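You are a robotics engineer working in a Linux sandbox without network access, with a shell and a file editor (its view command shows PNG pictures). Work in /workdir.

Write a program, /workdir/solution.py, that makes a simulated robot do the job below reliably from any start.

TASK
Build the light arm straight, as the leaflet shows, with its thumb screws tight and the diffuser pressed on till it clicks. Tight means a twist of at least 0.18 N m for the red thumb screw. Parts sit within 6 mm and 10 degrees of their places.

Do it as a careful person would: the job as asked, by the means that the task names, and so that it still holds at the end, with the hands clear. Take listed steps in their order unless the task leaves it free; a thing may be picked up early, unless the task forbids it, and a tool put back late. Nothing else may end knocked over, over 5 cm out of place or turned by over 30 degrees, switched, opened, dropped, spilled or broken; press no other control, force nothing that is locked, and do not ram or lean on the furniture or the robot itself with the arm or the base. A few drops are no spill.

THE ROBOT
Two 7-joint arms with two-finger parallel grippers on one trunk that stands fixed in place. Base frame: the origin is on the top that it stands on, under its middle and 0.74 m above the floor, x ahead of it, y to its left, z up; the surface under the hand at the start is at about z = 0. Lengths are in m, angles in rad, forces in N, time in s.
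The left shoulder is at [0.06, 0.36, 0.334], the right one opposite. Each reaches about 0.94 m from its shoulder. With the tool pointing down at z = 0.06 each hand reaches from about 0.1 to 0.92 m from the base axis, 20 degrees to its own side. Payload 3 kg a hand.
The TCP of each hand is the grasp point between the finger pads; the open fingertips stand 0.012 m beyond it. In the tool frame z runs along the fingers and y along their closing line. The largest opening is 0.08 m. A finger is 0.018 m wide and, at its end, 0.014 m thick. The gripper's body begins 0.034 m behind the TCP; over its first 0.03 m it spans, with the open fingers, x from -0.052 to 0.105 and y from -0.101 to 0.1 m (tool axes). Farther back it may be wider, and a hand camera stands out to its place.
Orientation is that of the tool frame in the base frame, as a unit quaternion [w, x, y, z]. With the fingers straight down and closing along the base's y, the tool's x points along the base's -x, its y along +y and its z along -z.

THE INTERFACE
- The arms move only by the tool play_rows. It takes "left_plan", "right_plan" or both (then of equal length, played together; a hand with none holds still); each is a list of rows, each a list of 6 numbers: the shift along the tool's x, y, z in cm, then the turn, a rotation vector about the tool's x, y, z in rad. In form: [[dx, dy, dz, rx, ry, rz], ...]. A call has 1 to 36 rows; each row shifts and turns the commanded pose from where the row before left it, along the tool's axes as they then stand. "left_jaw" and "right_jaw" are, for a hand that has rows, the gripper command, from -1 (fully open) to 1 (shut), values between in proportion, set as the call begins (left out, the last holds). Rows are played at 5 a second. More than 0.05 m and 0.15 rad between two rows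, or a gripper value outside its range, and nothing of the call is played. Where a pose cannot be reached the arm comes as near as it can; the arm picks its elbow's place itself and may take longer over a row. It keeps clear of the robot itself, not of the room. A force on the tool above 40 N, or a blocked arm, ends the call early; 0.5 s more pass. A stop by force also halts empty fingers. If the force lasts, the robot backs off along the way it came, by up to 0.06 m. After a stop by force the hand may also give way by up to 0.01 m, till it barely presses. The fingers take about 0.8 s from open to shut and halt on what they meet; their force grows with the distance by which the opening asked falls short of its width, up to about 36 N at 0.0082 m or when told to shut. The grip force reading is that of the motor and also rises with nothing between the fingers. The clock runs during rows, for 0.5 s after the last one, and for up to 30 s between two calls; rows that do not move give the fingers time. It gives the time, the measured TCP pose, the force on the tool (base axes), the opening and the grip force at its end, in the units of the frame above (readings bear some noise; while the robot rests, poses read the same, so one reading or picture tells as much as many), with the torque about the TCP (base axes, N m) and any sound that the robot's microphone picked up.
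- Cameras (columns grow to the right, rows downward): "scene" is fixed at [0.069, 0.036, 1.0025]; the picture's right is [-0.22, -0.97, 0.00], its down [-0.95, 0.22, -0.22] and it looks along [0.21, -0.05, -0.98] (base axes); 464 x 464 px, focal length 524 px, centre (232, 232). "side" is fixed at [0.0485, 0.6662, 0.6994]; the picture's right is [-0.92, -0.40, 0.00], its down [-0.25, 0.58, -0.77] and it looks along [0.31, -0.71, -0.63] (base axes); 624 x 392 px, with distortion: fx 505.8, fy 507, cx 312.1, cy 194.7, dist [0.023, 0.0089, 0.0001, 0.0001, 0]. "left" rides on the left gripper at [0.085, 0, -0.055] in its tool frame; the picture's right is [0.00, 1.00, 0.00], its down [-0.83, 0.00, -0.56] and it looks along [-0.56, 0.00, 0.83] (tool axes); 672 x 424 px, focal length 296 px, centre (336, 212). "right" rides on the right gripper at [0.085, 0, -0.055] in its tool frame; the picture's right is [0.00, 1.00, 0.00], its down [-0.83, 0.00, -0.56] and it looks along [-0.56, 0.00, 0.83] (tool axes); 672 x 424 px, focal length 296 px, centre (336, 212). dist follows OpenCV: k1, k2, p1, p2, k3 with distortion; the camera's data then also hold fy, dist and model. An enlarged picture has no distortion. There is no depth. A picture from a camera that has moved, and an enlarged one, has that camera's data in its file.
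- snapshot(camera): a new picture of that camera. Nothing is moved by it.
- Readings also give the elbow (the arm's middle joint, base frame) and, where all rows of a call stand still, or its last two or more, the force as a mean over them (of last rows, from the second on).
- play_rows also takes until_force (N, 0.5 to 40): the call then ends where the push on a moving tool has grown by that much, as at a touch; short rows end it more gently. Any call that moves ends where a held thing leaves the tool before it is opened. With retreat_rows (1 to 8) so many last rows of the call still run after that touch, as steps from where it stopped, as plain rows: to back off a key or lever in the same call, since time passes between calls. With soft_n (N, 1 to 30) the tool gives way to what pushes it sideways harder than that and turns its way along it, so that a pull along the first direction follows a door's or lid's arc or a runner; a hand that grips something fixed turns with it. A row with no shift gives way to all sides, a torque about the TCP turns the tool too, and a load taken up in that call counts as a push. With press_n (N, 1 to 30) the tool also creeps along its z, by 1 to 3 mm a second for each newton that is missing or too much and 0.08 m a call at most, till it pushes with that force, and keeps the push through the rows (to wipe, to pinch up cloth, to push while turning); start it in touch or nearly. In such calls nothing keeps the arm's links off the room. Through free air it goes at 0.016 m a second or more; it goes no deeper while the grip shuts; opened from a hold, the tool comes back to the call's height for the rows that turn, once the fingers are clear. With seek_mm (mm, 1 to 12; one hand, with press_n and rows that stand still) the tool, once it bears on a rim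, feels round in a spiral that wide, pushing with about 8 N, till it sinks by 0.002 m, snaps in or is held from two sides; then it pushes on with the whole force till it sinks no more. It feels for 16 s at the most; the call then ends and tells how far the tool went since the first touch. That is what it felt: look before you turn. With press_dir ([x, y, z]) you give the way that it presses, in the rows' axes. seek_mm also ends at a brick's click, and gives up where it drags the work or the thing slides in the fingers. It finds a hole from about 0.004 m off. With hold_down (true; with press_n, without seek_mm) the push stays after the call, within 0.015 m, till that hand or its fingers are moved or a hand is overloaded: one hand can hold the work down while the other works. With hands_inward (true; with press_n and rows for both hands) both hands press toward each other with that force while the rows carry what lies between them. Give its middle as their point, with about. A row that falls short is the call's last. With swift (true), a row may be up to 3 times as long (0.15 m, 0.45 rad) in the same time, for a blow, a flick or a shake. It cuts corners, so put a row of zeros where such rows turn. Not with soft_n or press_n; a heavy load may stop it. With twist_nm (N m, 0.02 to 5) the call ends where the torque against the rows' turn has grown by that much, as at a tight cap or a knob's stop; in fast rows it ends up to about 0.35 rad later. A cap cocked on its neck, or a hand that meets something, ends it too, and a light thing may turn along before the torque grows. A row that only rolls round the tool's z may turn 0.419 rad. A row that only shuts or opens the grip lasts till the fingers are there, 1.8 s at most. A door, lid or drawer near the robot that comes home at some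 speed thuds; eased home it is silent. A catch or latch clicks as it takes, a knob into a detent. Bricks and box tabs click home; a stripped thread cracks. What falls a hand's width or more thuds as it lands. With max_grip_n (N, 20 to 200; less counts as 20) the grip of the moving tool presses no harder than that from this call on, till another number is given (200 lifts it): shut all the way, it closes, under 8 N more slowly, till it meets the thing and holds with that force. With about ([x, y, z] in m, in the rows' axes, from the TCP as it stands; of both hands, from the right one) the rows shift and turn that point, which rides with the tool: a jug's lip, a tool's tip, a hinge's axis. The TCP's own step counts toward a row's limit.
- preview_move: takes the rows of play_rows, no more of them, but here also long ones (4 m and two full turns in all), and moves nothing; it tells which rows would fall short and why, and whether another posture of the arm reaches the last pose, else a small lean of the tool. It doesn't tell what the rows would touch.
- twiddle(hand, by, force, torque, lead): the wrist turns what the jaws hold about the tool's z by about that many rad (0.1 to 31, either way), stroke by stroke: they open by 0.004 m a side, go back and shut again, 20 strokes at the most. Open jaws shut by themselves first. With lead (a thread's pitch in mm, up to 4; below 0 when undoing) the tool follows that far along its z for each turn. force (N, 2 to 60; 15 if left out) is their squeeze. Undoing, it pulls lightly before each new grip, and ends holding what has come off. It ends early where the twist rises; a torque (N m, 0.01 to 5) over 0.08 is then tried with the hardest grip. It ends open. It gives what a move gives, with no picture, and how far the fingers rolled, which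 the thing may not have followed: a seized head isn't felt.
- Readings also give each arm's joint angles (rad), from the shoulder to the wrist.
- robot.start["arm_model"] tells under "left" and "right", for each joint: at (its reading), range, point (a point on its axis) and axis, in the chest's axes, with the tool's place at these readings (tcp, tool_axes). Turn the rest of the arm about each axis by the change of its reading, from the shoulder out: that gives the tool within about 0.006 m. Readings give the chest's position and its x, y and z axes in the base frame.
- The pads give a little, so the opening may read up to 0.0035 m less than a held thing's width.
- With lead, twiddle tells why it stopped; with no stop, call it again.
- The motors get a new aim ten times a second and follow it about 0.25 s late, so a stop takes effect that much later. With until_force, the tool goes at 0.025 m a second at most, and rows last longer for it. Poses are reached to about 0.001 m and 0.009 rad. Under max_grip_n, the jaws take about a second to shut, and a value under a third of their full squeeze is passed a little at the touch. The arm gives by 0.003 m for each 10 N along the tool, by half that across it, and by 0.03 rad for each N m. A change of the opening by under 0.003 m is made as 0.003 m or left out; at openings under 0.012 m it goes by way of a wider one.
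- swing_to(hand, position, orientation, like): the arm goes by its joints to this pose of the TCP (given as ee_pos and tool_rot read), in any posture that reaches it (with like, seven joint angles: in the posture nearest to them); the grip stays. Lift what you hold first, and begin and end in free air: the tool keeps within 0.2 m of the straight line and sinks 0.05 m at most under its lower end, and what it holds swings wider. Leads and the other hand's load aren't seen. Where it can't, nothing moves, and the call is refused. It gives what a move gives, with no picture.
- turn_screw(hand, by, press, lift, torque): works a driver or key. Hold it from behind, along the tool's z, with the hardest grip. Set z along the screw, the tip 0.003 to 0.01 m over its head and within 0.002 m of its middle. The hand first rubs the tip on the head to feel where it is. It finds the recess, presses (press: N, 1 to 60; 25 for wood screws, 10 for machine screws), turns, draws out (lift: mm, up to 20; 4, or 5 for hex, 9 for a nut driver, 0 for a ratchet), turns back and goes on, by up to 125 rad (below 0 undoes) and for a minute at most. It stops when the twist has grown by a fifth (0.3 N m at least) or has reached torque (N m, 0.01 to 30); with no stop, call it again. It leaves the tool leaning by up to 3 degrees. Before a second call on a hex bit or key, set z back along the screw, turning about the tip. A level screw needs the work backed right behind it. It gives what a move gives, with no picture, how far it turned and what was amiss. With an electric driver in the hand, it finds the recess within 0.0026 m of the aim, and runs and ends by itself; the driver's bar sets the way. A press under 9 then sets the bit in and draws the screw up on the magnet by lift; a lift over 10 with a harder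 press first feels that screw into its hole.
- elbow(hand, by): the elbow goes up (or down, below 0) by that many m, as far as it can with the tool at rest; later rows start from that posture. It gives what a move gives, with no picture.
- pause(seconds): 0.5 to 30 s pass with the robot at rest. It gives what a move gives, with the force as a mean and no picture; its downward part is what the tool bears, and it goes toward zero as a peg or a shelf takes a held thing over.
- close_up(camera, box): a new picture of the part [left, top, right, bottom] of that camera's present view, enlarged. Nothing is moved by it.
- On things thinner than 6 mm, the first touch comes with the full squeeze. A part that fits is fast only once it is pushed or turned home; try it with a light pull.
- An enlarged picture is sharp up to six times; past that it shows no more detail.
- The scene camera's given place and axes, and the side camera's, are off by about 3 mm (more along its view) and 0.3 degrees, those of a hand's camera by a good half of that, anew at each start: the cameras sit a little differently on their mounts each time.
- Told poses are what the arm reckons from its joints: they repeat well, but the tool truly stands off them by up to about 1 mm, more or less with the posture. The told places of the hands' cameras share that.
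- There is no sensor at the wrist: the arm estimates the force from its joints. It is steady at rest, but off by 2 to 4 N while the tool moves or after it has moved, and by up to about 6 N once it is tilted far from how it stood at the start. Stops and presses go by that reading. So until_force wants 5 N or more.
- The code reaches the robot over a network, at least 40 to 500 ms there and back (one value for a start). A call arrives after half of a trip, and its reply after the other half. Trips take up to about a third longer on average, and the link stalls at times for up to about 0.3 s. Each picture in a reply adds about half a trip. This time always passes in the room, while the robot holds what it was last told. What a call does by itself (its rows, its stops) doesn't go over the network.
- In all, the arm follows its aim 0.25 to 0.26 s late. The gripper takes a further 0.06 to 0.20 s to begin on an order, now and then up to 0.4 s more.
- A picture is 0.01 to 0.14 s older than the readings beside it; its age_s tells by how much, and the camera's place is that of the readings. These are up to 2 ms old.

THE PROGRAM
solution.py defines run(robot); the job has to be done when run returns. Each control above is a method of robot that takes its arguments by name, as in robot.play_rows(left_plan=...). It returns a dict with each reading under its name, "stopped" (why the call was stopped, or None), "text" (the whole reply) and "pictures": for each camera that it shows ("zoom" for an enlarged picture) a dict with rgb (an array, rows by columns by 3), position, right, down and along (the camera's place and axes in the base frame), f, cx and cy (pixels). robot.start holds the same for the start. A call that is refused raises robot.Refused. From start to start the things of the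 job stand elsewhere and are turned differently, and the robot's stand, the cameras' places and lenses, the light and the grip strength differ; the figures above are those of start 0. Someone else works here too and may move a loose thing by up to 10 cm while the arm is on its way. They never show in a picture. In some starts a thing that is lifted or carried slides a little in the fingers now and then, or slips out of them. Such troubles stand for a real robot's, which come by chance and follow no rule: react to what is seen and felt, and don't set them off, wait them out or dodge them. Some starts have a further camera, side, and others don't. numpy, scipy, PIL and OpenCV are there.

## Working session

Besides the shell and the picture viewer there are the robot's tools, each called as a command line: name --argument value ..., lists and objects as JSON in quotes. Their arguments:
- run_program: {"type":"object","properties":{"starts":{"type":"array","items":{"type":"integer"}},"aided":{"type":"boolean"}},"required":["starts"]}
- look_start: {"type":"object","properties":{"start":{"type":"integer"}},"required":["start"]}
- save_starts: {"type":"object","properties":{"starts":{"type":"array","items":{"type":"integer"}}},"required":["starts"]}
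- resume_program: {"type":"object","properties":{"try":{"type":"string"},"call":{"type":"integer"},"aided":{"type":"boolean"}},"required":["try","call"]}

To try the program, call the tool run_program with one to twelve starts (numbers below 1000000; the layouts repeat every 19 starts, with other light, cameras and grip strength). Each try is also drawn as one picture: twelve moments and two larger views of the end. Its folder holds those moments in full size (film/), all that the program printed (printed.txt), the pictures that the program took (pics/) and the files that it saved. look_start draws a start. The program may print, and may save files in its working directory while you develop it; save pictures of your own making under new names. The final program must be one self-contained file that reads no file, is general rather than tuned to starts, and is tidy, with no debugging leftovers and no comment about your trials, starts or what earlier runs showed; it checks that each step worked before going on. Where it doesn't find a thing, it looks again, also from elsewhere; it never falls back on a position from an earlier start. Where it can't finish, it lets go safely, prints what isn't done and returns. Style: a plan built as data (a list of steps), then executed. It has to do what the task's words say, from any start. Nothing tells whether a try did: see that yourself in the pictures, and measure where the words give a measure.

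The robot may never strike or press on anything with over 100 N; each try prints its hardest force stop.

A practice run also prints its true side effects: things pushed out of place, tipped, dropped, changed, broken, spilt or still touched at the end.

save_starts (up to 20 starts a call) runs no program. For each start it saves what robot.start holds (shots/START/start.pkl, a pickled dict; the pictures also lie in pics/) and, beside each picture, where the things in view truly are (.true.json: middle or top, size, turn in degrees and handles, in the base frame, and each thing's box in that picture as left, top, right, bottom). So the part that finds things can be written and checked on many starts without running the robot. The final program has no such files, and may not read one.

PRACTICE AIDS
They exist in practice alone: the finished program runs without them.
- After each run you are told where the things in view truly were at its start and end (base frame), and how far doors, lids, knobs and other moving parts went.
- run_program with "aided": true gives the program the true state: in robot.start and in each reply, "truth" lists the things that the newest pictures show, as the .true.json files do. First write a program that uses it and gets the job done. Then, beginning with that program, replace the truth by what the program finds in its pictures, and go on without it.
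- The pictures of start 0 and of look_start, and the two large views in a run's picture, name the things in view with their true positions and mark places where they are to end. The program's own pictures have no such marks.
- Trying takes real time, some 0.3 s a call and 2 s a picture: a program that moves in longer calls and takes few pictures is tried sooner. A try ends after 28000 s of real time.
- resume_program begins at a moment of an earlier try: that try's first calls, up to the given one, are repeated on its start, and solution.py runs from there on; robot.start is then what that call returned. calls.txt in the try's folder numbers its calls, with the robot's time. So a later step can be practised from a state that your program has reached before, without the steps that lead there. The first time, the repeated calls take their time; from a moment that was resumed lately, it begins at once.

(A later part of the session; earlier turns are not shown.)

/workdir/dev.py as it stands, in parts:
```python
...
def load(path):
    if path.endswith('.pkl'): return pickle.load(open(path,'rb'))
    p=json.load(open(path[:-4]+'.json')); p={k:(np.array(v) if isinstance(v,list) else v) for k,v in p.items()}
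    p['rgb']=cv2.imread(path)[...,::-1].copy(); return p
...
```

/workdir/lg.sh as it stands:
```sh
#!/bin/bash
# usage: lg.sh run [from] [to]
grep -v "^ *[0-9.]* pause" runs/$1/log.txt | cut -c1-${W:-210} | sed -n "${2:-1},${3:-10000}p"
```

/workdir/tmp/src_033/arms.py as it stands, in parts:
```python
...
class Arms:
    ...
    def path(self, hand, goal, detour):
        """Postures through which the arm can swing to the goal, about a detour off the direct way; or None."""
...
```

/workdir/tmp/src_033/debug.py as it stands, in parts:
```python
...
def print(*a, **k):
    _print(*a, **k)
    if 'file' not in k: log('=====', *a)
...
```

run_program --starts '[121,126,132]'

```text
start 121: the program ran to its end; ended at 1637 s after 675 calls; force stops 0; side effects: none; picture: runs/034_start121/film.png
truly, at the start (base frame, m): long blue arm middle [0.292, 0.213, 0.017], turned -39.0 degrees; short gold arm middle [0.271, 0.033, 0.017], turned 86.0 degrees; video lamp middle [0.172, 0.046, 0.018], turned -11.0 degrees; red thumb screw middle [0.397, 0.079, 0.021], turned 82.0 degrees; red thumb screw middle [0.371, -0.012, 0.021], turned 119.0 degrees; red thumb screw middle [0.408, -0.286, 0.013], turned 99.0 degrees; white diffuser middle [0.304, -0.25, 0.016], turned 87.0 degrees; light arm leaflet middle [0.546, 0.009, 0.133], turned -87.0 degrees; hand grip middle [0.315, 0.096, 0.019], turned -90.0 degrees; screw holder middle [0.383, -0.1, 0.019], turned -90.0 degrees; light arm board middle [0.295, -0.02, 0.008], turned -90.0 degrees
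truly, at the end (base frame, m): long blue arm middle [0.315, 0.004, 0.017], turned -89.0 degrees; short gold arm middle [0.315, -0.062, 0.017], turned -91.0 degrees; video lamp middle [0.316, -0.115, 0.018], turned -90.0 degrees; red thumb screw middle [0.315, -0.036, 0.031], turned -25.0 degrees; red thumb screw middle [0.314, 0.044, 0.031], turned -144.0 degrees; red thumb screw middle [0.315, -0.088, 0.031], turned 91.0 degrees; white diffuser middle [0.316, -0.128, 0.03], turned 57.0 degrees
Done: find the board and the hand grip
Trying to slide the long blue arm into the grip: the long blue arm does not sit right in its joint
Done: slide the long blue arm into the grip
Done: stand the first thumb screw in its joint
Done: tighten the first thumb screw
Done: slide the short gold arm into the blue one
Trying to stand the second thumb screw in its joint: the red thumb screw has slid in the left hand
Done: stand the second thumb screw in its joint
Done: tighten the second thumb screw
Done: slide the lamp into the gold arm
Trying to stand the third thumb screw in its joint: the red thumb screw has slid in the left hand
Done: stand the third thumb screw in its joint
Done: tighten the third thumb screw
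Done: set the diffuser on the lamp
Done: press the diffuser on till it clicks

start 126: the program ran to its end; ended at 1863 s after 763 calls; force stops 0; side effects: none; picture: runs/034_start126/film.png
truly, at the start (base frame, m): long blue arm middle [0.401, 0.09, 0.017], turned 129.0 degrees; short gold arm middle [0.267, 0.001, 0.017], turned -22.0 degrees; video lamp middle [0.269, -0.296, 0.017], turned -89.0 degrees; red thumb screw middle [0.456, -0.026, 0.009], turned 10.0 degrees; red thumb screw middle [0.445, -0.066, 0.023], turned -22.0 degrees; red thumb screw middle [0.338, -0.323, 0.023], turned -91.0 degrees; white diffuser middle [0.135, -0.217, 0.008], turned -115.0 degrees; light arm leaflet middle [0.565, -0.063, 0.133], turned -90.0 degrees; screw holder middle [0.383, -0.1, 0.019], turned -90.0 degrees; hand grip middle [0.315, 0.096, 0.019], turned -90.0 degrees; light arm board middle [0.295, -0.02, 0.008], turned -90.0 degrees
truly, at the end (base frame, m): long blue arm middle [0.315, 0.003, 0.017], turned -91.0 degrees; short gold arm middle [0.314, -0.063, 0.017], turned -90.0 degrees; video lamp middle [0.315, -0.116, 0.018], turned -90.0 degrees; red thumb screw middle [0.314, -0.037, 0.031], turned 16.0 degrees; red thumb screw middle [0.315, 0.044, 0.031], turned -62.0 degrees; red thumb screw middle [0.314, -0.089, 0.031], turned -104.0 degrees; white diffuser middle [0.315, -0.129, 0.03], turned 147.0 degrees; light arm leaflet middle [0.566, -0.063, 0.133], turned -90.0 degrees
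Done: find the board and the hand grip
Done: slide the long blue arm into the grip
Trying to stand the first thumb screw in its joint: no grip is found that brings the red thumb screw to its place
Done: stand the first thumb screw in its joint
Done: tighten the first thumb screw
Done: slide the short gold arm into the blue one
Done: stand the second thumb screw in its joint
Done: tighten the second thumb screw
Done: slide the lamp into the gold arm
Done: stand the third thumb screw in its joint
Done: tighten the third thumb screw
Done: set the diffuser on the lamp
Done: press the diffuser on till it clicks

start 132: the program ran to its end; ended at 1444 s after 633 calls; force stops 0; side effects: none; picture: runs/034_start132/film.png
truly, at the start (base frame, m): long blue arm middle [0.189, 0.22, 0.017], turned 34.0 degrees; short gold arm middle [0.288, 0.047, 0.017], turned 100.0 degrees; video lamp middle [0.17, 0.125, 0.018], turned -36.0 degrees; red thumb screw middle [0.406, 0.192, 0.013], turned 81.0 degrees; red thumb screw middle [0.433, 0.146, 0.012], turned -15.0 degrees; red thumb screw middle [0.345, -0.248, 0.013], turned 47.0 degrees; white diffuser middle [0.162, -0.157, 0.013], turned -109.0 degrees; light arm leaflet middle [0.557, 0.077, 0.133], turned -90.0 degrees; screw holder middle [0.383, 0.0, 0.019], turned -90.0 degrees; hand grip middle [0.315, 0.196, 0.019], turned -90.0 degrees
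truly, at the end (base frame, m): long blue arm middle [0.314, 0.103, 0.017], turned -90.0 degrees; short gold arm middle [0.314, 0.038, 0.017], turned -91.0 degrees; video lamp middle [0.313, -0.016, 0.018], turned -92.0 degrees; red thumb screw middle [0.314, 0.143, 0.031], turned 76.0 degrees; red thumb screw middle [0.314, 0.064, 0.031], turned -23.0 degrees; red thumb screw middle [0.313, 0.012, 0.031], turned -9.0 degrees; white diffuser middle [0.313, -0.029, 0.03], turned 8.0 degrees; light arm leaflet middle [0.557, 0.077, 0.133], turned -90.0 degrees; hand grip middle [0.314, 0.196, 0.019], turned -90.0 degrees
Done: find the board and the hand grip
Trying to slide the long blue arm into the grip: the right arm finds no way there
Done: slide the long blue arm into the grip
Done: stand the first thumb screw in its joint
Done: tighten the first thumb screw
Done: slide the short gold arm into the blue one
Done: stand the second thumb screw in its joint
Done: tighten the second thumb screw
Done: slide the lamp into the gold arm
Done: stand the third thumb screw in its joint
Done: tighten the third thumb screw
Done: set the diffuser on the lamp
Done: press the diffuser on till it clicks
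```

```bash
cd /workdir && W=200 ./lg.sh 034_start121 | grep -v "head pan\|identify\|MEETING" | sed -n 1,175p
```

```text
     1.4 play_rows left {'left_plan': 3} -> [522.6 229.6 350.1] F[1.3, 1.5, -1.5] w 0.0800 gf 0  (1.2s)
     2.7 play_rows right {'right_plan': 2} -> [ 643.4 -271.4  349.7] F[-0.1, -1.3, 0.6] w 0.0800 gf 0  (0.9s)
     3.9 play_rows left {'left_plan': 1, 'left_jaw': -1.0} -> [522.6 229.4 349.8] F[1.4, 1.6, -1.6] w 0.0800 gf 0  (0.8s)
     5.6 swing_to left {} -> [419.8 390.6 329.9] F[2.7, 1.0, 0.9] w 0.0800 gf 0 q[-0.06 -0.58 -0.02  2.64 -0.01  1.08 -0.08] (1.3s)
  view 1 left f 408
    10.2 swing_to left {} -> [540.4 389.9 349.7] F[1.6, 0.6, -1.0] w 0.0800 gf 0 q[ 0.01 -0.21 -0.07  2.26 -0.01  1.09 -0.05] (1.5s)
CALIBRATED left [-0.87 -1.08 -2.09] [ 1.5  0.1 -1.1] [0.1s cpu]
    11.4 play_rows right {'right_plan': 1, 'right_jaw': -1.0} -> [ 643.6 -271.9  349.6] F[1.7, -0.9, 0.9] w 0.0800 gf 0  (0.7s)
    13.8 swing_to right {} -> [ 419.9 -380.1  329.6] F[2.6, 0.6, 0.2] w 0.0800 gf 0 q[-0.04 -0.58 -0.02  2.64 -0.01  1.09 -0.05] (2.1s)
  view 2 right f 400
    18.2 swing_to right {} -> [ 540.4 -379.9  350.1] F[-1.1, -1.6, -0.2] w 0.0800 gf 0 q[-0.03 -0.21 -0.01  2.26 -0.    1.1  -0.04] (1.4s)
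CALIBRATED right [-0.92 -0.2  -0.65] [-0.3  0.   0.2] [0.1s cpu]
  view 3 scene f 727
    23.9 swing_to left {} -> [289.9 104.4 115. ] F[2.5, 2.3, -0.9] w 0.0800 gf 0 q[ 0.62 -0.1   0.24  2.9   0.07  0.34  0.79] (2.7s)
  view 4 left f 766
GRIP [314.08  43.82   7.9 ] yaw -90.13 up [ 0. -0.  1.] leaflet [446.81   4.05   0.01] yaw 2.51 up [-0.  0.  1.] scene error [ 4.29 -5.   -0.01] yaw 0.05 up [0. 0. 1.] [0.3s cpu]
===== Done: find the board and the hand grip
SURVEY
    29.3 swing_to left {} -> [540.  389.1 350.2] F[-0.4, 1.7, 0.6] w 0.0800 gf 0 q[ 0.03 -0.21 -0.08  2.26 -0.02  1.1  -0.05] (2.1s)
  view 5 scene f 1155
  view 6 scene f 1197
SURVEYED thumb [368. -12.  22.]; thumb [395.  78.  20.]; blue [290. 211.  17.]; gold [270.  33.  17.]; lamp [170.  46.  19.]; thumb [ 403. -283.   14.]; diffuser [ 301. -248.   16.] [2.8s cpu]
INSPECT long blue arm [290.41 211.3    7.92] yaw -39.38 up [-0. -0.  1.]
    39.5 swing_to right {} -> [436.   39.  214.1] F[-1.5, -0.6, 1.2] w 0.0800 gf 0 q[ 0.64  0.16  0.2   2.2  -0.22  0.79  0.22] (2.7s)
    41.1 swing_to right {} -> [270.7 176.1 120.5] F[1.0, -1.7, -0.6] w 0.0800 gf 0 q[ 0.92  0.42  0.28  2.12 -0.2   0.63  0.29] (1.5s)
  view 7 right f 1054
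INSPECTED [1.0s cpu]
PICKING long blue arm goal: right tool [292.6 211.9  22.3] z [-0.  0. -1.] y [-0.63 -0.78 -0.  ] lean 0 open 29 cost 0.54 | grasp [ 0.   0.  14.8] z [ 0.  0. -1.] w 15.4 [0.7s cpu]
    48.5 swing_to right {} -> [292.8 212.2 114.8] F[0.3, -1.7, -1.2] w 0.0800 gf 0 q[ 0.88  0.53  0.31  1.95 -0.24  0.7  -1.11] (3.7s)
    50.6 play_rows right {'right_plan': 1, 'right_jaw': 0.2649999999999999} -> [292.8 212.1 114.8] F[0.4, -1.6, -1.3] w 0.0298 gf 0  (1.4s)
  view 8 right f 694
REFIT True long blue arm share 0.89 (1) [293.73 212.25   7.56] yaw -39.12 up [ 0.005 -0.     1.   ] moved [1.1  0.38 0.04] 0.3deg [0.1s cpu]
    53.9 play_rows right {'right_plan': 1} -> [293.5 212.4 114.9] F[0.7, -1.8, -0.4] w 0.0298 gf 0  (1.1s)
    58.5 play_rows right {'right_plan': 4, 'until_force': 10} -> [293.4 211.9  22.2] F[1.3, -1.7, 0.8] w 0.0298 gf 0  (4.0s)
    59.9 play_rows right {'right_plan': 1, 'right_jaw': 1.0, 'max_grip_n': 200} -> [293.6 212.   22.4] F[1.4, -1.4, 0.9] w 0.0155 gf 27  (1.6s)
    64.5 play_rows right {'right_plan': 8, 'until_force': 8} -> [293.9 211.6 114.8] F[1.2, -0.8, -0.6] w 0.0155 gf 27  (6.7s)
  view 9 right f 421
HELD True long blue arm share 0.89 (1) [294.51 212.69 100.06] yaw -39.15 up [0.002 0.    1.   ] moved [ 0.56  1.   -0.19] 0.3deg hold [-0.23 -1.09 14.95] axis [ 0.003 -0.004 -1.   ] [0.1s cpu]
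FETCHED right tool [312.8 -21.3  22.9] z [ 0. -0. -1.] y [-1.  0. -0.] lean 0 open 30 cost 0.62 | grasp [ 0.2 -1.2 14.9] z [ 0.  0. -1.] w 16.0 [0.8s cpu]
    68.9 swing_to right {} -> [312.3 -21.9 115.9] F[-0.8, 0.9, 1.3] w 0.0155 gf 27 q[ 0.47  0.08  0.44  2.66 -0.1   0.41 -0.56] (4.8s)
  view 10 right f 419
HELD True long blue arm share 0.89 (1) [313.26 -20.93  98.76] yaw -89.83 up [0.001 0.004 1.   ] moved [-0.33  0.29 -2.1 ] 0.3deg hold [-0.49 -0.79 17.05] axis [ 0.  0. -1.] [0.1s cpu]
    72.6 play_rows right {'right_plan': 1} -> [312.5 -22.6 115.5] F[-1.4, -1.4, 0.8] w 0.0155 gf 28  (2.2s)
    77.9 play_rows right {'right_plan': 22, 'until_force': 8} -> [312.8 -22.4  29. ] F[0.9, -1.2, 1.5] w 0.0155 gf 28  (8.1s)
    79.8 play_rows right {'right_plan': 5, 'until_force': 8} -> [313.2 -22.4  25. ] F[0.6, -2.3, 1.2] w 0.0155 gf 27  (3.0s)
    81.2 play_rows right {'right_plan': 1, 'right_jaw': 0.25} -> [313.1 -22.4  25. ] F[0.6, -2.4, 1.7] w 0.0304 gf 0  (1.4s)
    83.7 play_rows right {'right_plan': 8} -> [312.4 -22.7 115.1] F[0.5, -1.1, -0.1] w 0.0304 gf 0  (1.9s)
    86.4 swing_to right {} -> [ 514.5 -180.8  302.8] F[2.2, -1.9, 0.6] w 0.0304 gf 0 q[ 0.19 -0.16  0.21  2.33 -0.07  0.95 -0.1 ] (2.0s)
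    88.0 swing_to right {} -> [ 539.9 -379.5  349.5] F[0.4, -0.9, 0.8] w 0.0304 gf 0 q[-0.02 -0.22 -0.02  2.26 -0.    1.09 -0.04] (1.5s)
    90.5 swing_to left {} -> [473.8 109.7 316.3] F[-0.3, 1.5, -1.3] w 0.0800 gf 0 q[ 0.4  -0.23  0.15  2.4  -0.02  0.85 -0.22] (1.9s)
    92.3 swing_to left {} -> [314.6 -21.  114.6] F[0.6, 1.2, 0.3] w 0.0800 gf 0 q[ 0.7   0.16  0.26  2.54 -0.1   0.45 -0.52] (1.8s)
    95.2 play_rows left {'left_plan': 1, 'left_jaw': 0.2649999999999999} -> [313.9 -22.  114.7] F[-0.3, 1.3, -1.4] w 0.0298 gf 0  (2.3s)
  view 11 left f 706
REFIT True long blue arm share 0.94 (1) [311.48 -21.04   6.89] yaw -90.50 up [-0.002 -0.     1.   ] moved [-2.58  0.88 -1.11] 0.1deg [0.1s cpu]
  view 12 left f 296
REFIT True hand grip share 0.87 (1) [313.35  43.4    7.73] yaw -90.10 up [ 0. -0.  1.] moved [-0.76 -0.42 -0.28] 0.0deg [0.1s cpu]
   100.6 play_rows left {'left_plan': 1} -> [311.7 -21.4 114.7] F[0.5, 0.4, -0.3] w 0.0298 gf 0  (1.2s)
   105.0 play_rows left {'left_plan': 4, 'until_force': 10} -> [311.4 -20.7  28.4] F[0.2, -0.2, 1.4] w 0.0298 gf 0  (3.5s)
   106.5 play_rows left {'left_plan': 1, 'left_jaw': 1.0, 'max_grip_n': 200} -> [311.4 -20.6  28.6] F[0.1, -0.2, 1.4] w 0.0152 gf 27  (2.2s)
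  view 13 left f 554
REFIT True long blue arm share 0.90 (1) [310.48 -20.66   7.49] yaw -90.60 up [-0.002 -0.     1.   ] moved [-0.91 -0.08 -0.51] 0.2deg [0.1s cpu]
  view 14 left f 296
REFIT True hand grip share 0.88 (1) [313.6   43.49   7.66] yaw -89.98 up [-0.001 -0.     1.   ] moved [ 0.14  0.08 -0.31] 0.1deg [0.1s cpu]
   112.2 play_rows left {'left_plan': 2, 'until_force': 15} -> [314.2 -20.6  28.5] F[-0.2, 0.3, -0.2] w 0.0152 gf 27  (2.7s)
   114.9 play_rows left {'left_plan': 9, 'until_force': 15} -> [314.5   3.5  28.7] F[0.2, 0.0, -2.2] w 0.0152 gf 27  (4.9s)
  view 15 left f 556
REFIT True long blue arm share 0.84 (1) [313.09   4.04   7.71] yaw -90.12 up [-0.002 -0.     1.   ] moved [-0.49  0.49 -0.29] 0.1deg [0.1s cpu]
     misfit 0.68 mm 0.10 deg [0.0s cpu]
   118.2 play_rows left {'left_plan': 1, 'until_force': 15} -> [314.5   3.5  28.7] F[0.3, 0.0, -2.2] w 0.0152 gf 27  (2.5s)
   119.5 play_rows left {'left_plan': 2} -> [314.8   2.9  28.6] F[0.6, 1.0, -1.7] w 0.0152 gf 27  (2.3s)
  view 16 left f 551
REFIT True long blue arm share 0.85 (1) [313.69   3.02   7.73] yaw -90.08 up [-0.003 -0.     1.   ] moved [ 0.3  -0.25 -0.27] 0.2deg [0.1s cpu]
     misfit 0.53 mm 0.06 deg [0.0s cpu]
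   122.9 play_rows left {'left_plan': 1, 'left_jaw': 0.2649999999999999} -> [314.8   2.9  28.6] F[0.7, 1.0, -1.5] w 0.0295 gf 0  (2.2s)
   125.5 play_rows left {'left_plan': 8} -> [314.8   3.  115.1] F[1.2, 1.3, -0.7] w 0.0295 gf 0  (2.1s)
  view 17 left f 735
REFIT True long blue arm share 0.89 (1) [313.62   2.57   7.04] yaw -90.09 up [-0.003  0.     1.   ] moved [-0.07 -0.47 -0.96] 0.2deg [0.1s cpu]
  view 18 left f 296
REFIT True hand grip share 0.95 (1) [313.17  43.5    7.74] yaw -90.15 up [ 0.    -0.001  1.   ] moved [-0.26  0.02 -0.28] 0.2deg [0.1s cpu]
     misfit 1.11 mm 0.16 deg [0.0s cpu]
===== Trying to slide the long blue arm into the grip: the long blue arm does not sit right in its joint
SURVEY
   131.7 swing_to left {} -> [521.4 206.9 330.6] F[0.4, -0.4, -0.8] w 0.0295 gf 0 q[ 0.32 -0.24  0.02  2.37 -0.12  0.9  -0.24] (1.9s)
   133.4 swing_to left {} -> [540.3 390.4 350.2] F[0.7, 0.9, -1.0] w 0.0295 gf 0 q[ 0.03 -0.21 -0.09  2.26 -0.02  1.1  -0.05] (1.2s)
  view 19 scene f 1155
  view 20 scene f 1197
SURVEYED thumb [368. -12.  22.]; thumb [395.  78.  20.]; blue [313.   3.  17.]; gold [269.  33.  17.]; lamp [170.  46.  19.]; thumb [ 401. -282.   21.]; diffuser [ 301. -248.   16.] [3.1s cpu]
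INSPECT long blue arm [313.25   2.77   7.86] yaw -89.78 up [-0. -0.  1.]
   144.0 swing_to right {} -> [449.6 -14.  365.3] F[-0.1, -0.5, 2.5] w 0.0304 gf 0 q[ 0.36 -0.2   0.35  2.24  0.09  0.93 -0.86] (3.5s)
   147.0 swing_to right {} -> [353.4   2.  120.4] F[2.0, -0.4, 2.0] w 0.0304 gf 0 q[ 0.56  0.17  0.31  2.52 -0.11  0.47 -2.18] (2.3s)
  view 21 right f 1043
  view 22 right f 904
  view 23 right f 1514
INSPECTED [3.0s cpu]
   158.4 swing_to right {} -> [453.  -10.2 280.8] F[0.5, -0.8, -0.7] w 0.0304 gf 0 q[ 0.5  -0.11  0.24  2.42 -0.19  0.57 -1.7 ] (3.0s)
   160.8 swing_to right {} -> [ 526.3 -180.1  297.3] F[0.4, -0.7, -0.2] w 0.0304 gf 0 q[ 0.27 -0.1   0.1   2.28  0.    0.97 -0.72] (2.3s)
   162.9 swing_to right {} -> [ 540.1 -380.5  349.5] F[-0.3, -0.8, 1.3] w 0.0304 gf 0 q[-0.07 -0.22  0.03  2.26  0.01  1.09 -0.05] (1.7s)
   164.5 swing_to left {} -> [489.2 188.8 302.9] F[1.4, 3.3, -1.3] w 0.0295 gf 0 q[ 0.26 -0.2   0.12  2.37 -0.01  1.02 -0.22] (1.4s)
   166.4 swing_to left {} -> [316.5   2.5 114.6] F[2.6, 1.9, 1.2] w 0.0295 gf 0 q[ 0.54  0.13  0.39  2.6  -0.13  0.43 -0.53] (1.7s)
   167.9 play_rows left {'left_plan': 1, 'left_jaw': 0.2649999999999999} -> [317.    2.5 115. ] F[2.8, 2.1, 1.2] w 0.0295 gf 0  (1.3s)
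  view 24 left f 706
REFIT True long blue arm share 0.94 (1) [313.71   3.18   7.91] yaw -90.07 up [-0.001 -0.     1.   ] moved [-3.4   0.36 -0.09] 0.1deg [0.1s cpu]
  view 25 left f 296
REFIT True hand grip share 0.96 (1) [313.26  43.39   7.84] yaw -90.12 up [ 0.    -0.001  1.   ] moved [ 0.07 -0.11 -0.18] 0.0deg [0.1s cpu]
   173.3 play_rows left {'left_plan': 1} -> [313.9   2.9 114.9] F[3.0, 2.7, -0.8] w 0.0295 gf 0  (1.2s)
   177.7 play_rows left {'left_plan': 4, 'until_force': 10} -> [313.4   3.1  28.2] F[0.2, 2.9, 0.2] w 0.0295 gf 0  (3.7s)
   179.1 play_rows left {'left_plan': 2} -> [313.4   3.2  28.2] F[1.1, 1.7, 0.2] w 0.0295 gf 0  (1.4s)
   180.4 play_rows left {'left_plan': 2} -> [313.6   3.1  28.7] F[1.2, 0.4, -0.6] w 0.0295 gf 0  (1.1s)
   181.9 play_rows left {'left_plan': 1, 'left_jaw': 1.0, 'max_grip_n': 200} -> [313.6   3.1  28.7] F[1.3, 0.4, -0.6] w 0.0152 gf 27  (1.8s)
  view 26 left f 554
REFIT True long blue arm share 0.82 (1) [312.5    3.16   7.77] yaw -90.01 up [-0.003 -0.     1.   ] moved [-1.12  0.01 -0.23] 0.2deg [0.1s cpu]
  view 27 left f 296
REFIT True hand grip share 0.94 (1) [313.11  43.51   7.61] yaw -90.19 up [ 0. -0.  1.] moved [-0.08  0.12 -0.39] 0.1deg [0.1s cpu]
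   187.3 play_rows left {'left_plan': 1, 'until_force': 15} -> [313.6   3.1  28.7] F[1.2, 0.2, -0.6] w 0.0152 gf 28  (2.5s)
   188.7 play_rows left {'left_plan': 2} -> [314.6   2.8  28.8] F[2.2, -0.2, 0.8] w 0.0152 gf 27  (2.9s)
   190.0 play_rows left {'left_plan': 2} -> [314.1   3.   28.8] F[2.0, 0.3, -1.1] w 0.0152 gf 27  (2.4s)
   191.3 play_rows left {'left_plan': 2} -> [314.2   3.1  28.8] F[0.3, -1.7, 2.2] w 0.0152 gf 27  (2.4s)
   192.5 play_rows left {'left_plan': 1, 'until_force': 15} -> [314.2   3.4  28.8] F[0.2, -0.7, 0.1] w 0.0152 gf 27  (2.0s)
  view 28 left f 553
REFIT True long blue arm share 0.91 (1) [313.28   2.98   7.6 ] yaw -90.06 up [-0.002  0.001  1.   ] moved [ 0.18 -0.31 -0.4 ] 0.2deg [0.1s cpu]
     misfit 0.59 mm 0.15 deg [0.0s cpu]
   196.0 play_rows left {'left_plan': 1, 'left_jaw': 0.2649999999999999} -> [314.2   3.2  28.7] F[0.7, 0.0, 0.9] w 0.0295 gf 0  (1.9s)
   198.5 play_rows left {'left_plan': 8} -> [314.1   4.1 114.9] F[1.2, 1.1, -1.1] w 0.0295 gf 0  (2.3s)
  view 29 left f 739
REFIT True long blue arm share 0.93 (1) [313.37   2.71   7.15] yaw -90.05 up [-0.002  0.     1.   ] moved [ 0.08 -0.29 -0.85] 0.1deg [0.1s cpu]
  view 30 left f 296
REFIT True hand grip share 0.96 (1) [313.32  43.38   7.86] yaw -90.18 up [0. 0. 1.] moved [ 0.2  -0.13 -0.16] 0.0deg [0.1s cpu]
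     misfit 0.72 mm 0.09 deg [0.0s cpu]
===== Done: slide the long blue arm into the grip
SURVEY
   205.5 swing_to left {} -> [516.4 200.5 303.8] F[-1.7, -0.1, -3.7] w 0.0295 gf 0 q[ 0.31 -0.16  0.05  2.33 -0.12  0.97 -0.09] (2.5s)
   207.2 swing_to left {} -> [539.6 390.2 350.2] F[2.0, 0.2, -0.3] w 0.0295 gf 0 q[ 0.02 -0.21 -0.08  2.26 -0.02  1.09 -0.04] (1.6s)
  view 31 scene f 1155
  view 32 scene f 1197
SURVEYED thumb [373. -12.  20.]*; thumb [395.  78.  20.]; gold [272.  33.  17.]*; lamp [171.  46.  19.]; thumb [ 401. -282.   21.]; diffuser [ 301. -248.   16.] [2.2s cpu]
PICKING red thumb screw goal: left tool [372.8 -11.5  28.1] z [ 0.02  0.01 -1.  ] y [ 0.48 -0.88  0.  ] lean 1 open 17 cost 3.70 | grasp [  7.7   2.  -22. ] z [-0.97 -0.25 -0.  ] w 10.0 [5.4s cpu]
   222.2 swing_to left {} -> [493.6 113.7 325.5] F[0.4, 1.5, 0.4] w 0.0295 gf 0 q[ 0.31 -0.29  0.23  2.52 -0.18  0.54 -0.97] (6.4s)
   224.2 swing_to left {} -> [372.7 -11.5 114.9] F[1.6, 1.2, -0.9] w 0.0295 gf 0 q[ 0.59  0.22  0.27  2.45 -0.19  0.48 -1.63] (2.0s)
   226.2 play_rows left {'left_plan': 1, 'left_jaw': 0.575} -> [372.8 -11.4 114.8] F[0.9, 0.2, -0.1] w 0.0174 gf 0  (1.2s)
  view 33 left f 1296
REFIT True red thumb screw share 0.95 (1) [388.62  -0.14  20.76] yaw 124.06 up [0.97  0.24  0.024] moved [-3.65  0.74  0.1 ] 0.8deg [0.1s cpu]
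   229.5 play_rows left {'left_plan': 1} -> [369.2 -10.3 115. ] F[1.1, 1.6, -0.2] w 0.0174 gf 0  (1.2s)
   233.9 play_rows left {'left_plan': 4, 'until_force': 10} -> [369.1 -10.1  28.4] F[1.7, 1.3, 0.7] w 0.0174 gf 0  (3.8s)
   235.2 play_rows left {'left_plan': 1, 'left_jaw': 1.0, 'max_grip_n': 200} -> [369.2 -10.   28.3] F[1.7, 1.2, 0.7] w 0.0084 gf 27  (2.2s)
   239.7 play_rows left {'left_plan': 8, 'until_force': 8} -> [369.5 -10.3 114.7] F[2.8, 0.3, -2.5] w 0.0084 gf 27  (7.6s)
  view 34 left f 711
HELD True red thumb screw share 0.96 (1) [388.33   1.26 106.63] yaw 120.13 up [0.956 0.292 0.01 ] moved [-0.63  1.2  -0.07] 3.3deg hold [22.01 -1.25  8.51] axis [1.    0.005 0.02 ] [0.1s cpu]
   247.0 swing_to left {} -> [301.1   7.  209.6] F[2.0, 1.8, -3.6] w 0.0084 gf 27 q[0.51 0.13 0.05 2.44 1.1  1.4  0.56] (8.4s)
  view 35 left f 710
HELD True red thumb screw share 0.96 (1) [288.45  -3.13 227.13] yaw 21.51 up [0.377 0.12  0.918] moved [-1.26  1.36  0.48] 0.3deg hold [22.48  0.52  8.39] axis [1.    0.001 0.018] [0.1s cpu]
   251.0 play_rows right {'right_plan': 1, 'right_jaw': 0.015000000000000124} -> [ 540.  -379.5  349.5] F[-0.4, 0.8, -0.1] w 0.0394 gf 0  (2.3s)
   253.2 swing_to right {} -> [ 514.3 -329.3  338. ] F[0.2, -1.7, 1.0] w 0.0394 gf 0 q[ 0.45 -0.42 -0.31  2.54 -0.48  0.81  0.49] (3.3s)
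   255.7 swing_to right {} -> [ 302.2 -111.2  243.6] F[2.1, 0.2, 0.3] w 0.0394 gf 0 q[ 1.21 -0.61 -0.39  2.9  -0.68  0.76  0.97] (3.7s)
   257.4 swing_to right {} -> [262.1 -25.  276.7] F[-0.8, -1.5, -0.8] w 0.0394 gf 0 q[ 1.43 -0.63 -0.5   2.91 -1.15  0.45  1.21] (2.2s)
  view 36 right f 1197
OFFERED True red thumb screw share 0.93 (1) [288.15  -5.02 227.28] yaw 21.43 up [0.401 0.127 0.907] moved [ 0.23 -1.52  0.4 ] 1.6deg [0.1s cpu]
   262.5 play_rows right {'right_plan': 2, 'until_force': 10} -> [277.6 -12.7 243.5] F[0.3, -1.9, 0.7] w 0.0394 gf 0  (3.7s)
   263.8 play_rows right {'right_plan': 2} -> [277.5 -12.7 243.8] F[-1.7, -1.4, 1.8] w 0.0394 gf 0  (2.1s)
   265.2 play_rows right {'right_plan': 2} -> [278.  -13.7 243.4] F[-0.4, -1.6, 0.1] w 0.0394 gf 0  (1.9s)
   266.5 play_rows right {'right_plan': 2} -> [278.7 -13.7 243.8] F[-1.4, -1.5, -0.4] w 0.0394 gf 0  (1.8s)
  view 37 right f 893
OFFERED True red thumb screw share 0.94 (1) [287.99  -5.34 226.94] yaw 21.55 up [0.403 0.129 0.906] moved [-0.14 -0.14 -0.3 ] 0.2deg [0.1s cpu]
   270.5 play_rows right {'right_plan': 1, 'until_force': 10} -> [286.3  -6.  226.5] F[0.0, -0.3, 2.3] w 0.0394 gf 0  (2.2s)
   271.8 play_rows right {'right_plan': 2} -> [286.7  -6.1 226.7] F[-2.2, 0.0, 1.6] w 0.0394 gf 0  (1.4s)
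   273.6 play_rows right {'right_plan': 1, 'right_jaw': 1.0, 'max_grip_n': 200} -> [286.5  -6.  226.7] F[0.0, -1.2, -0.7] w 0.0242 gf 27  (2.2s)
   274.9 play_rows left {'left_plan': 1, 'left_jaw': 0.44000000000000006} -> [301.1   7.  209.5] F[1.8, 1.6, -2.7] w 0.0223 gf 0  (1.7s)
   277.1 play_rows left {'left_plan': 6} -> [343.3  42.3 232.7] F[0.7, 0.5, -0.2] w 0.0223 gf 0  (2.4s)
   279.6 swing_to left {} -> [539.7 391.3 349.7] F[1.2, 0.2, 0.0] w 0.0223 gf 0 q[ 0.05 -0.22 -0.11  2.26 -0.02  1.09 -0.04] (3.7s)
  view 38 right f 694
HELD True red thumb screw share 0.97 (1) [288.37  -5.3  227.11] yaw 22.06 up [0.408 0.125 0.905] moved [ 0.57 -0.1   0.73] 0.6deg hold [-1.76 -0.51  0.74] axis [-0.171 -0.001 -0.985] [0.1s cpu]
FETCHED right tool [314.3  44.4  58.2] z [-0.04 -0.17 -0.99] y [ 0.97 -0.24 -0.  ] lean 10 open 39 cost 0.43 | grasp [-1.9 -0.   0.4] z [ 0.16  0.05 -0.99] w 24.7 [6.6s cpu]
   REFUSED swing_to {'hand': 'right', 'position': array([0.314, 0.044, 0.115]), 'orientation': [0.05245593250096806, 0.7855281335516358, 0.6128635101343928, -0.06776610133458148], 'like': array([ 0.67
   287.2 swing_to right {} -> [354.8  15.6 188.4] F[1.0, -1.3, -1.2] w 0.0242 gf 27 q[ 1.08 -0.02 -0.16  2.57 -0.88  0.46 -0.84] (8.1s)
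   292.4 swing_to right {} -> [314.4  44.6 114.6] F[0.8, -0.3, 0.3] w 0.0242 gf 27 q[ 0.64  0.26  0.37  2.35 -0.23  0.72 -3.27] (8.1s)
  view 39 right f 952
```

```bash
cd /workdir && python3 - <<'E'
import glob,os,json,cv2,numpy as np
fs=[]
for f in sorted(glob.glob('runs/033_start121/pics/*zoom.json')):
    j=json.load(open(f))
    if j['position'][2]>0.9: fs.append((f,j))
ref={}
for f,j in fs:
    im=cv2.imread(f[:-5]+'.png'); key=(round(j['cx']),round(j['cy']))
    g=cv2.cvtColor(im,cv2.COLOR_BGR2GRAY).astype(np.float32)
    def px(P):
        d=np.array(P)-j['position']; z=d@j['along']; return int(j['cx']+j['f']*(d@j['right'])/z),int(j['cy']+j['f']*(d@j['down'])/z)
    out=[]
    for name,P,h in (('grip',[0.311,0.115,0.025],22),('board corner',[0.172,0.254,0.008],20),('holder',[0.379,-0.10,0.03],25)):
        u,v=px(P)
        if not(h+12<u<g.shape[1]-h-12 and h+12<v<g.shape[0]-h-12): continue
        if (key,name) not in ref: ref[key,name]=g[v-h:v+h,u-h:u+h]; continue
        r=cv2.matchTemplate(g[v-h-12:v+h+12,u-h-12:u+h+12],ref[key,name],cv2.TM_CCOEFF_NORMED)
        y,x=np.unravel_index(r.argmax(),r.shape); out.append('%s (%.1f,%.1f) mm r=%.2f'%(name,(x-12)*1000/j['f'],(y-12)*1000/j['f'],r.max()))
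    print(os.path.basename(f)[:3],out)
E
```

```text
020 []
028 []
030 []
107 ['grip (0.0,0.0) mm r=1.00', 'board corner (0.0,0.0) mm r=0.99']
110 ['holder (0.0,0.0) mm r=1.00']
244 ['grip (0.0,0.0) mm r=1.00', 'board corner (0.0,0.0) mm r=0.99']
246 ['holder (0.0,0.0) mm r=1.00']
302 ['grip (0.0,0.0) mm r=1.00', 'board corner (0.0,0.0) mm r=0.99']
304 ['holder (0.0,0.0) mm r=1.00']
349 ['grip (0.0,0.0) mm r=1.00', 'board corner (0.0,0.0) mm r=0.99']
351 ['holder (0.0,0.0) mm r=1.00']
373 ['grip (0.0,0.0) mm r=1.00', 'board corner (0.0,0.0) mm r=0.99']
376 ['holder (0.0,0.0) mm r=1.00']
514 ['grip (-4.3,-0.9) mm r=0.99', 'board corner (-3.5,0.0) mm r=0.96']
516 ['holder (-5.0,-1.7) mm r=0.98']
581 ['grip (-4.3,-0.9) mm r=0.99', 'board corner (-3.5,0.0) mm r=0.96']
583 ['holder (-5.0,-1.7) mm r=0.98']
674 ['grip (-4.3,-0.9) mm r=0.93', 'board corner (-3.5,0.0) mm r=0.97']
676 ['holder (-4.2,-1.7) mm r=0.99']
747 ['grip (-4.3,-0.9) mm r=0.94', 'board corner (-3.5,0.0) mm r=0.97']
749 ['holder (-4.2,-1.7) mm r=0.98']
862 ['grip (-4.3,-0.9) mm r=0.95', 'board corner (-3.5,0.0) mm r=0.95']
864 ['holder (-4.2,-1.7) mm r=0.98']
```

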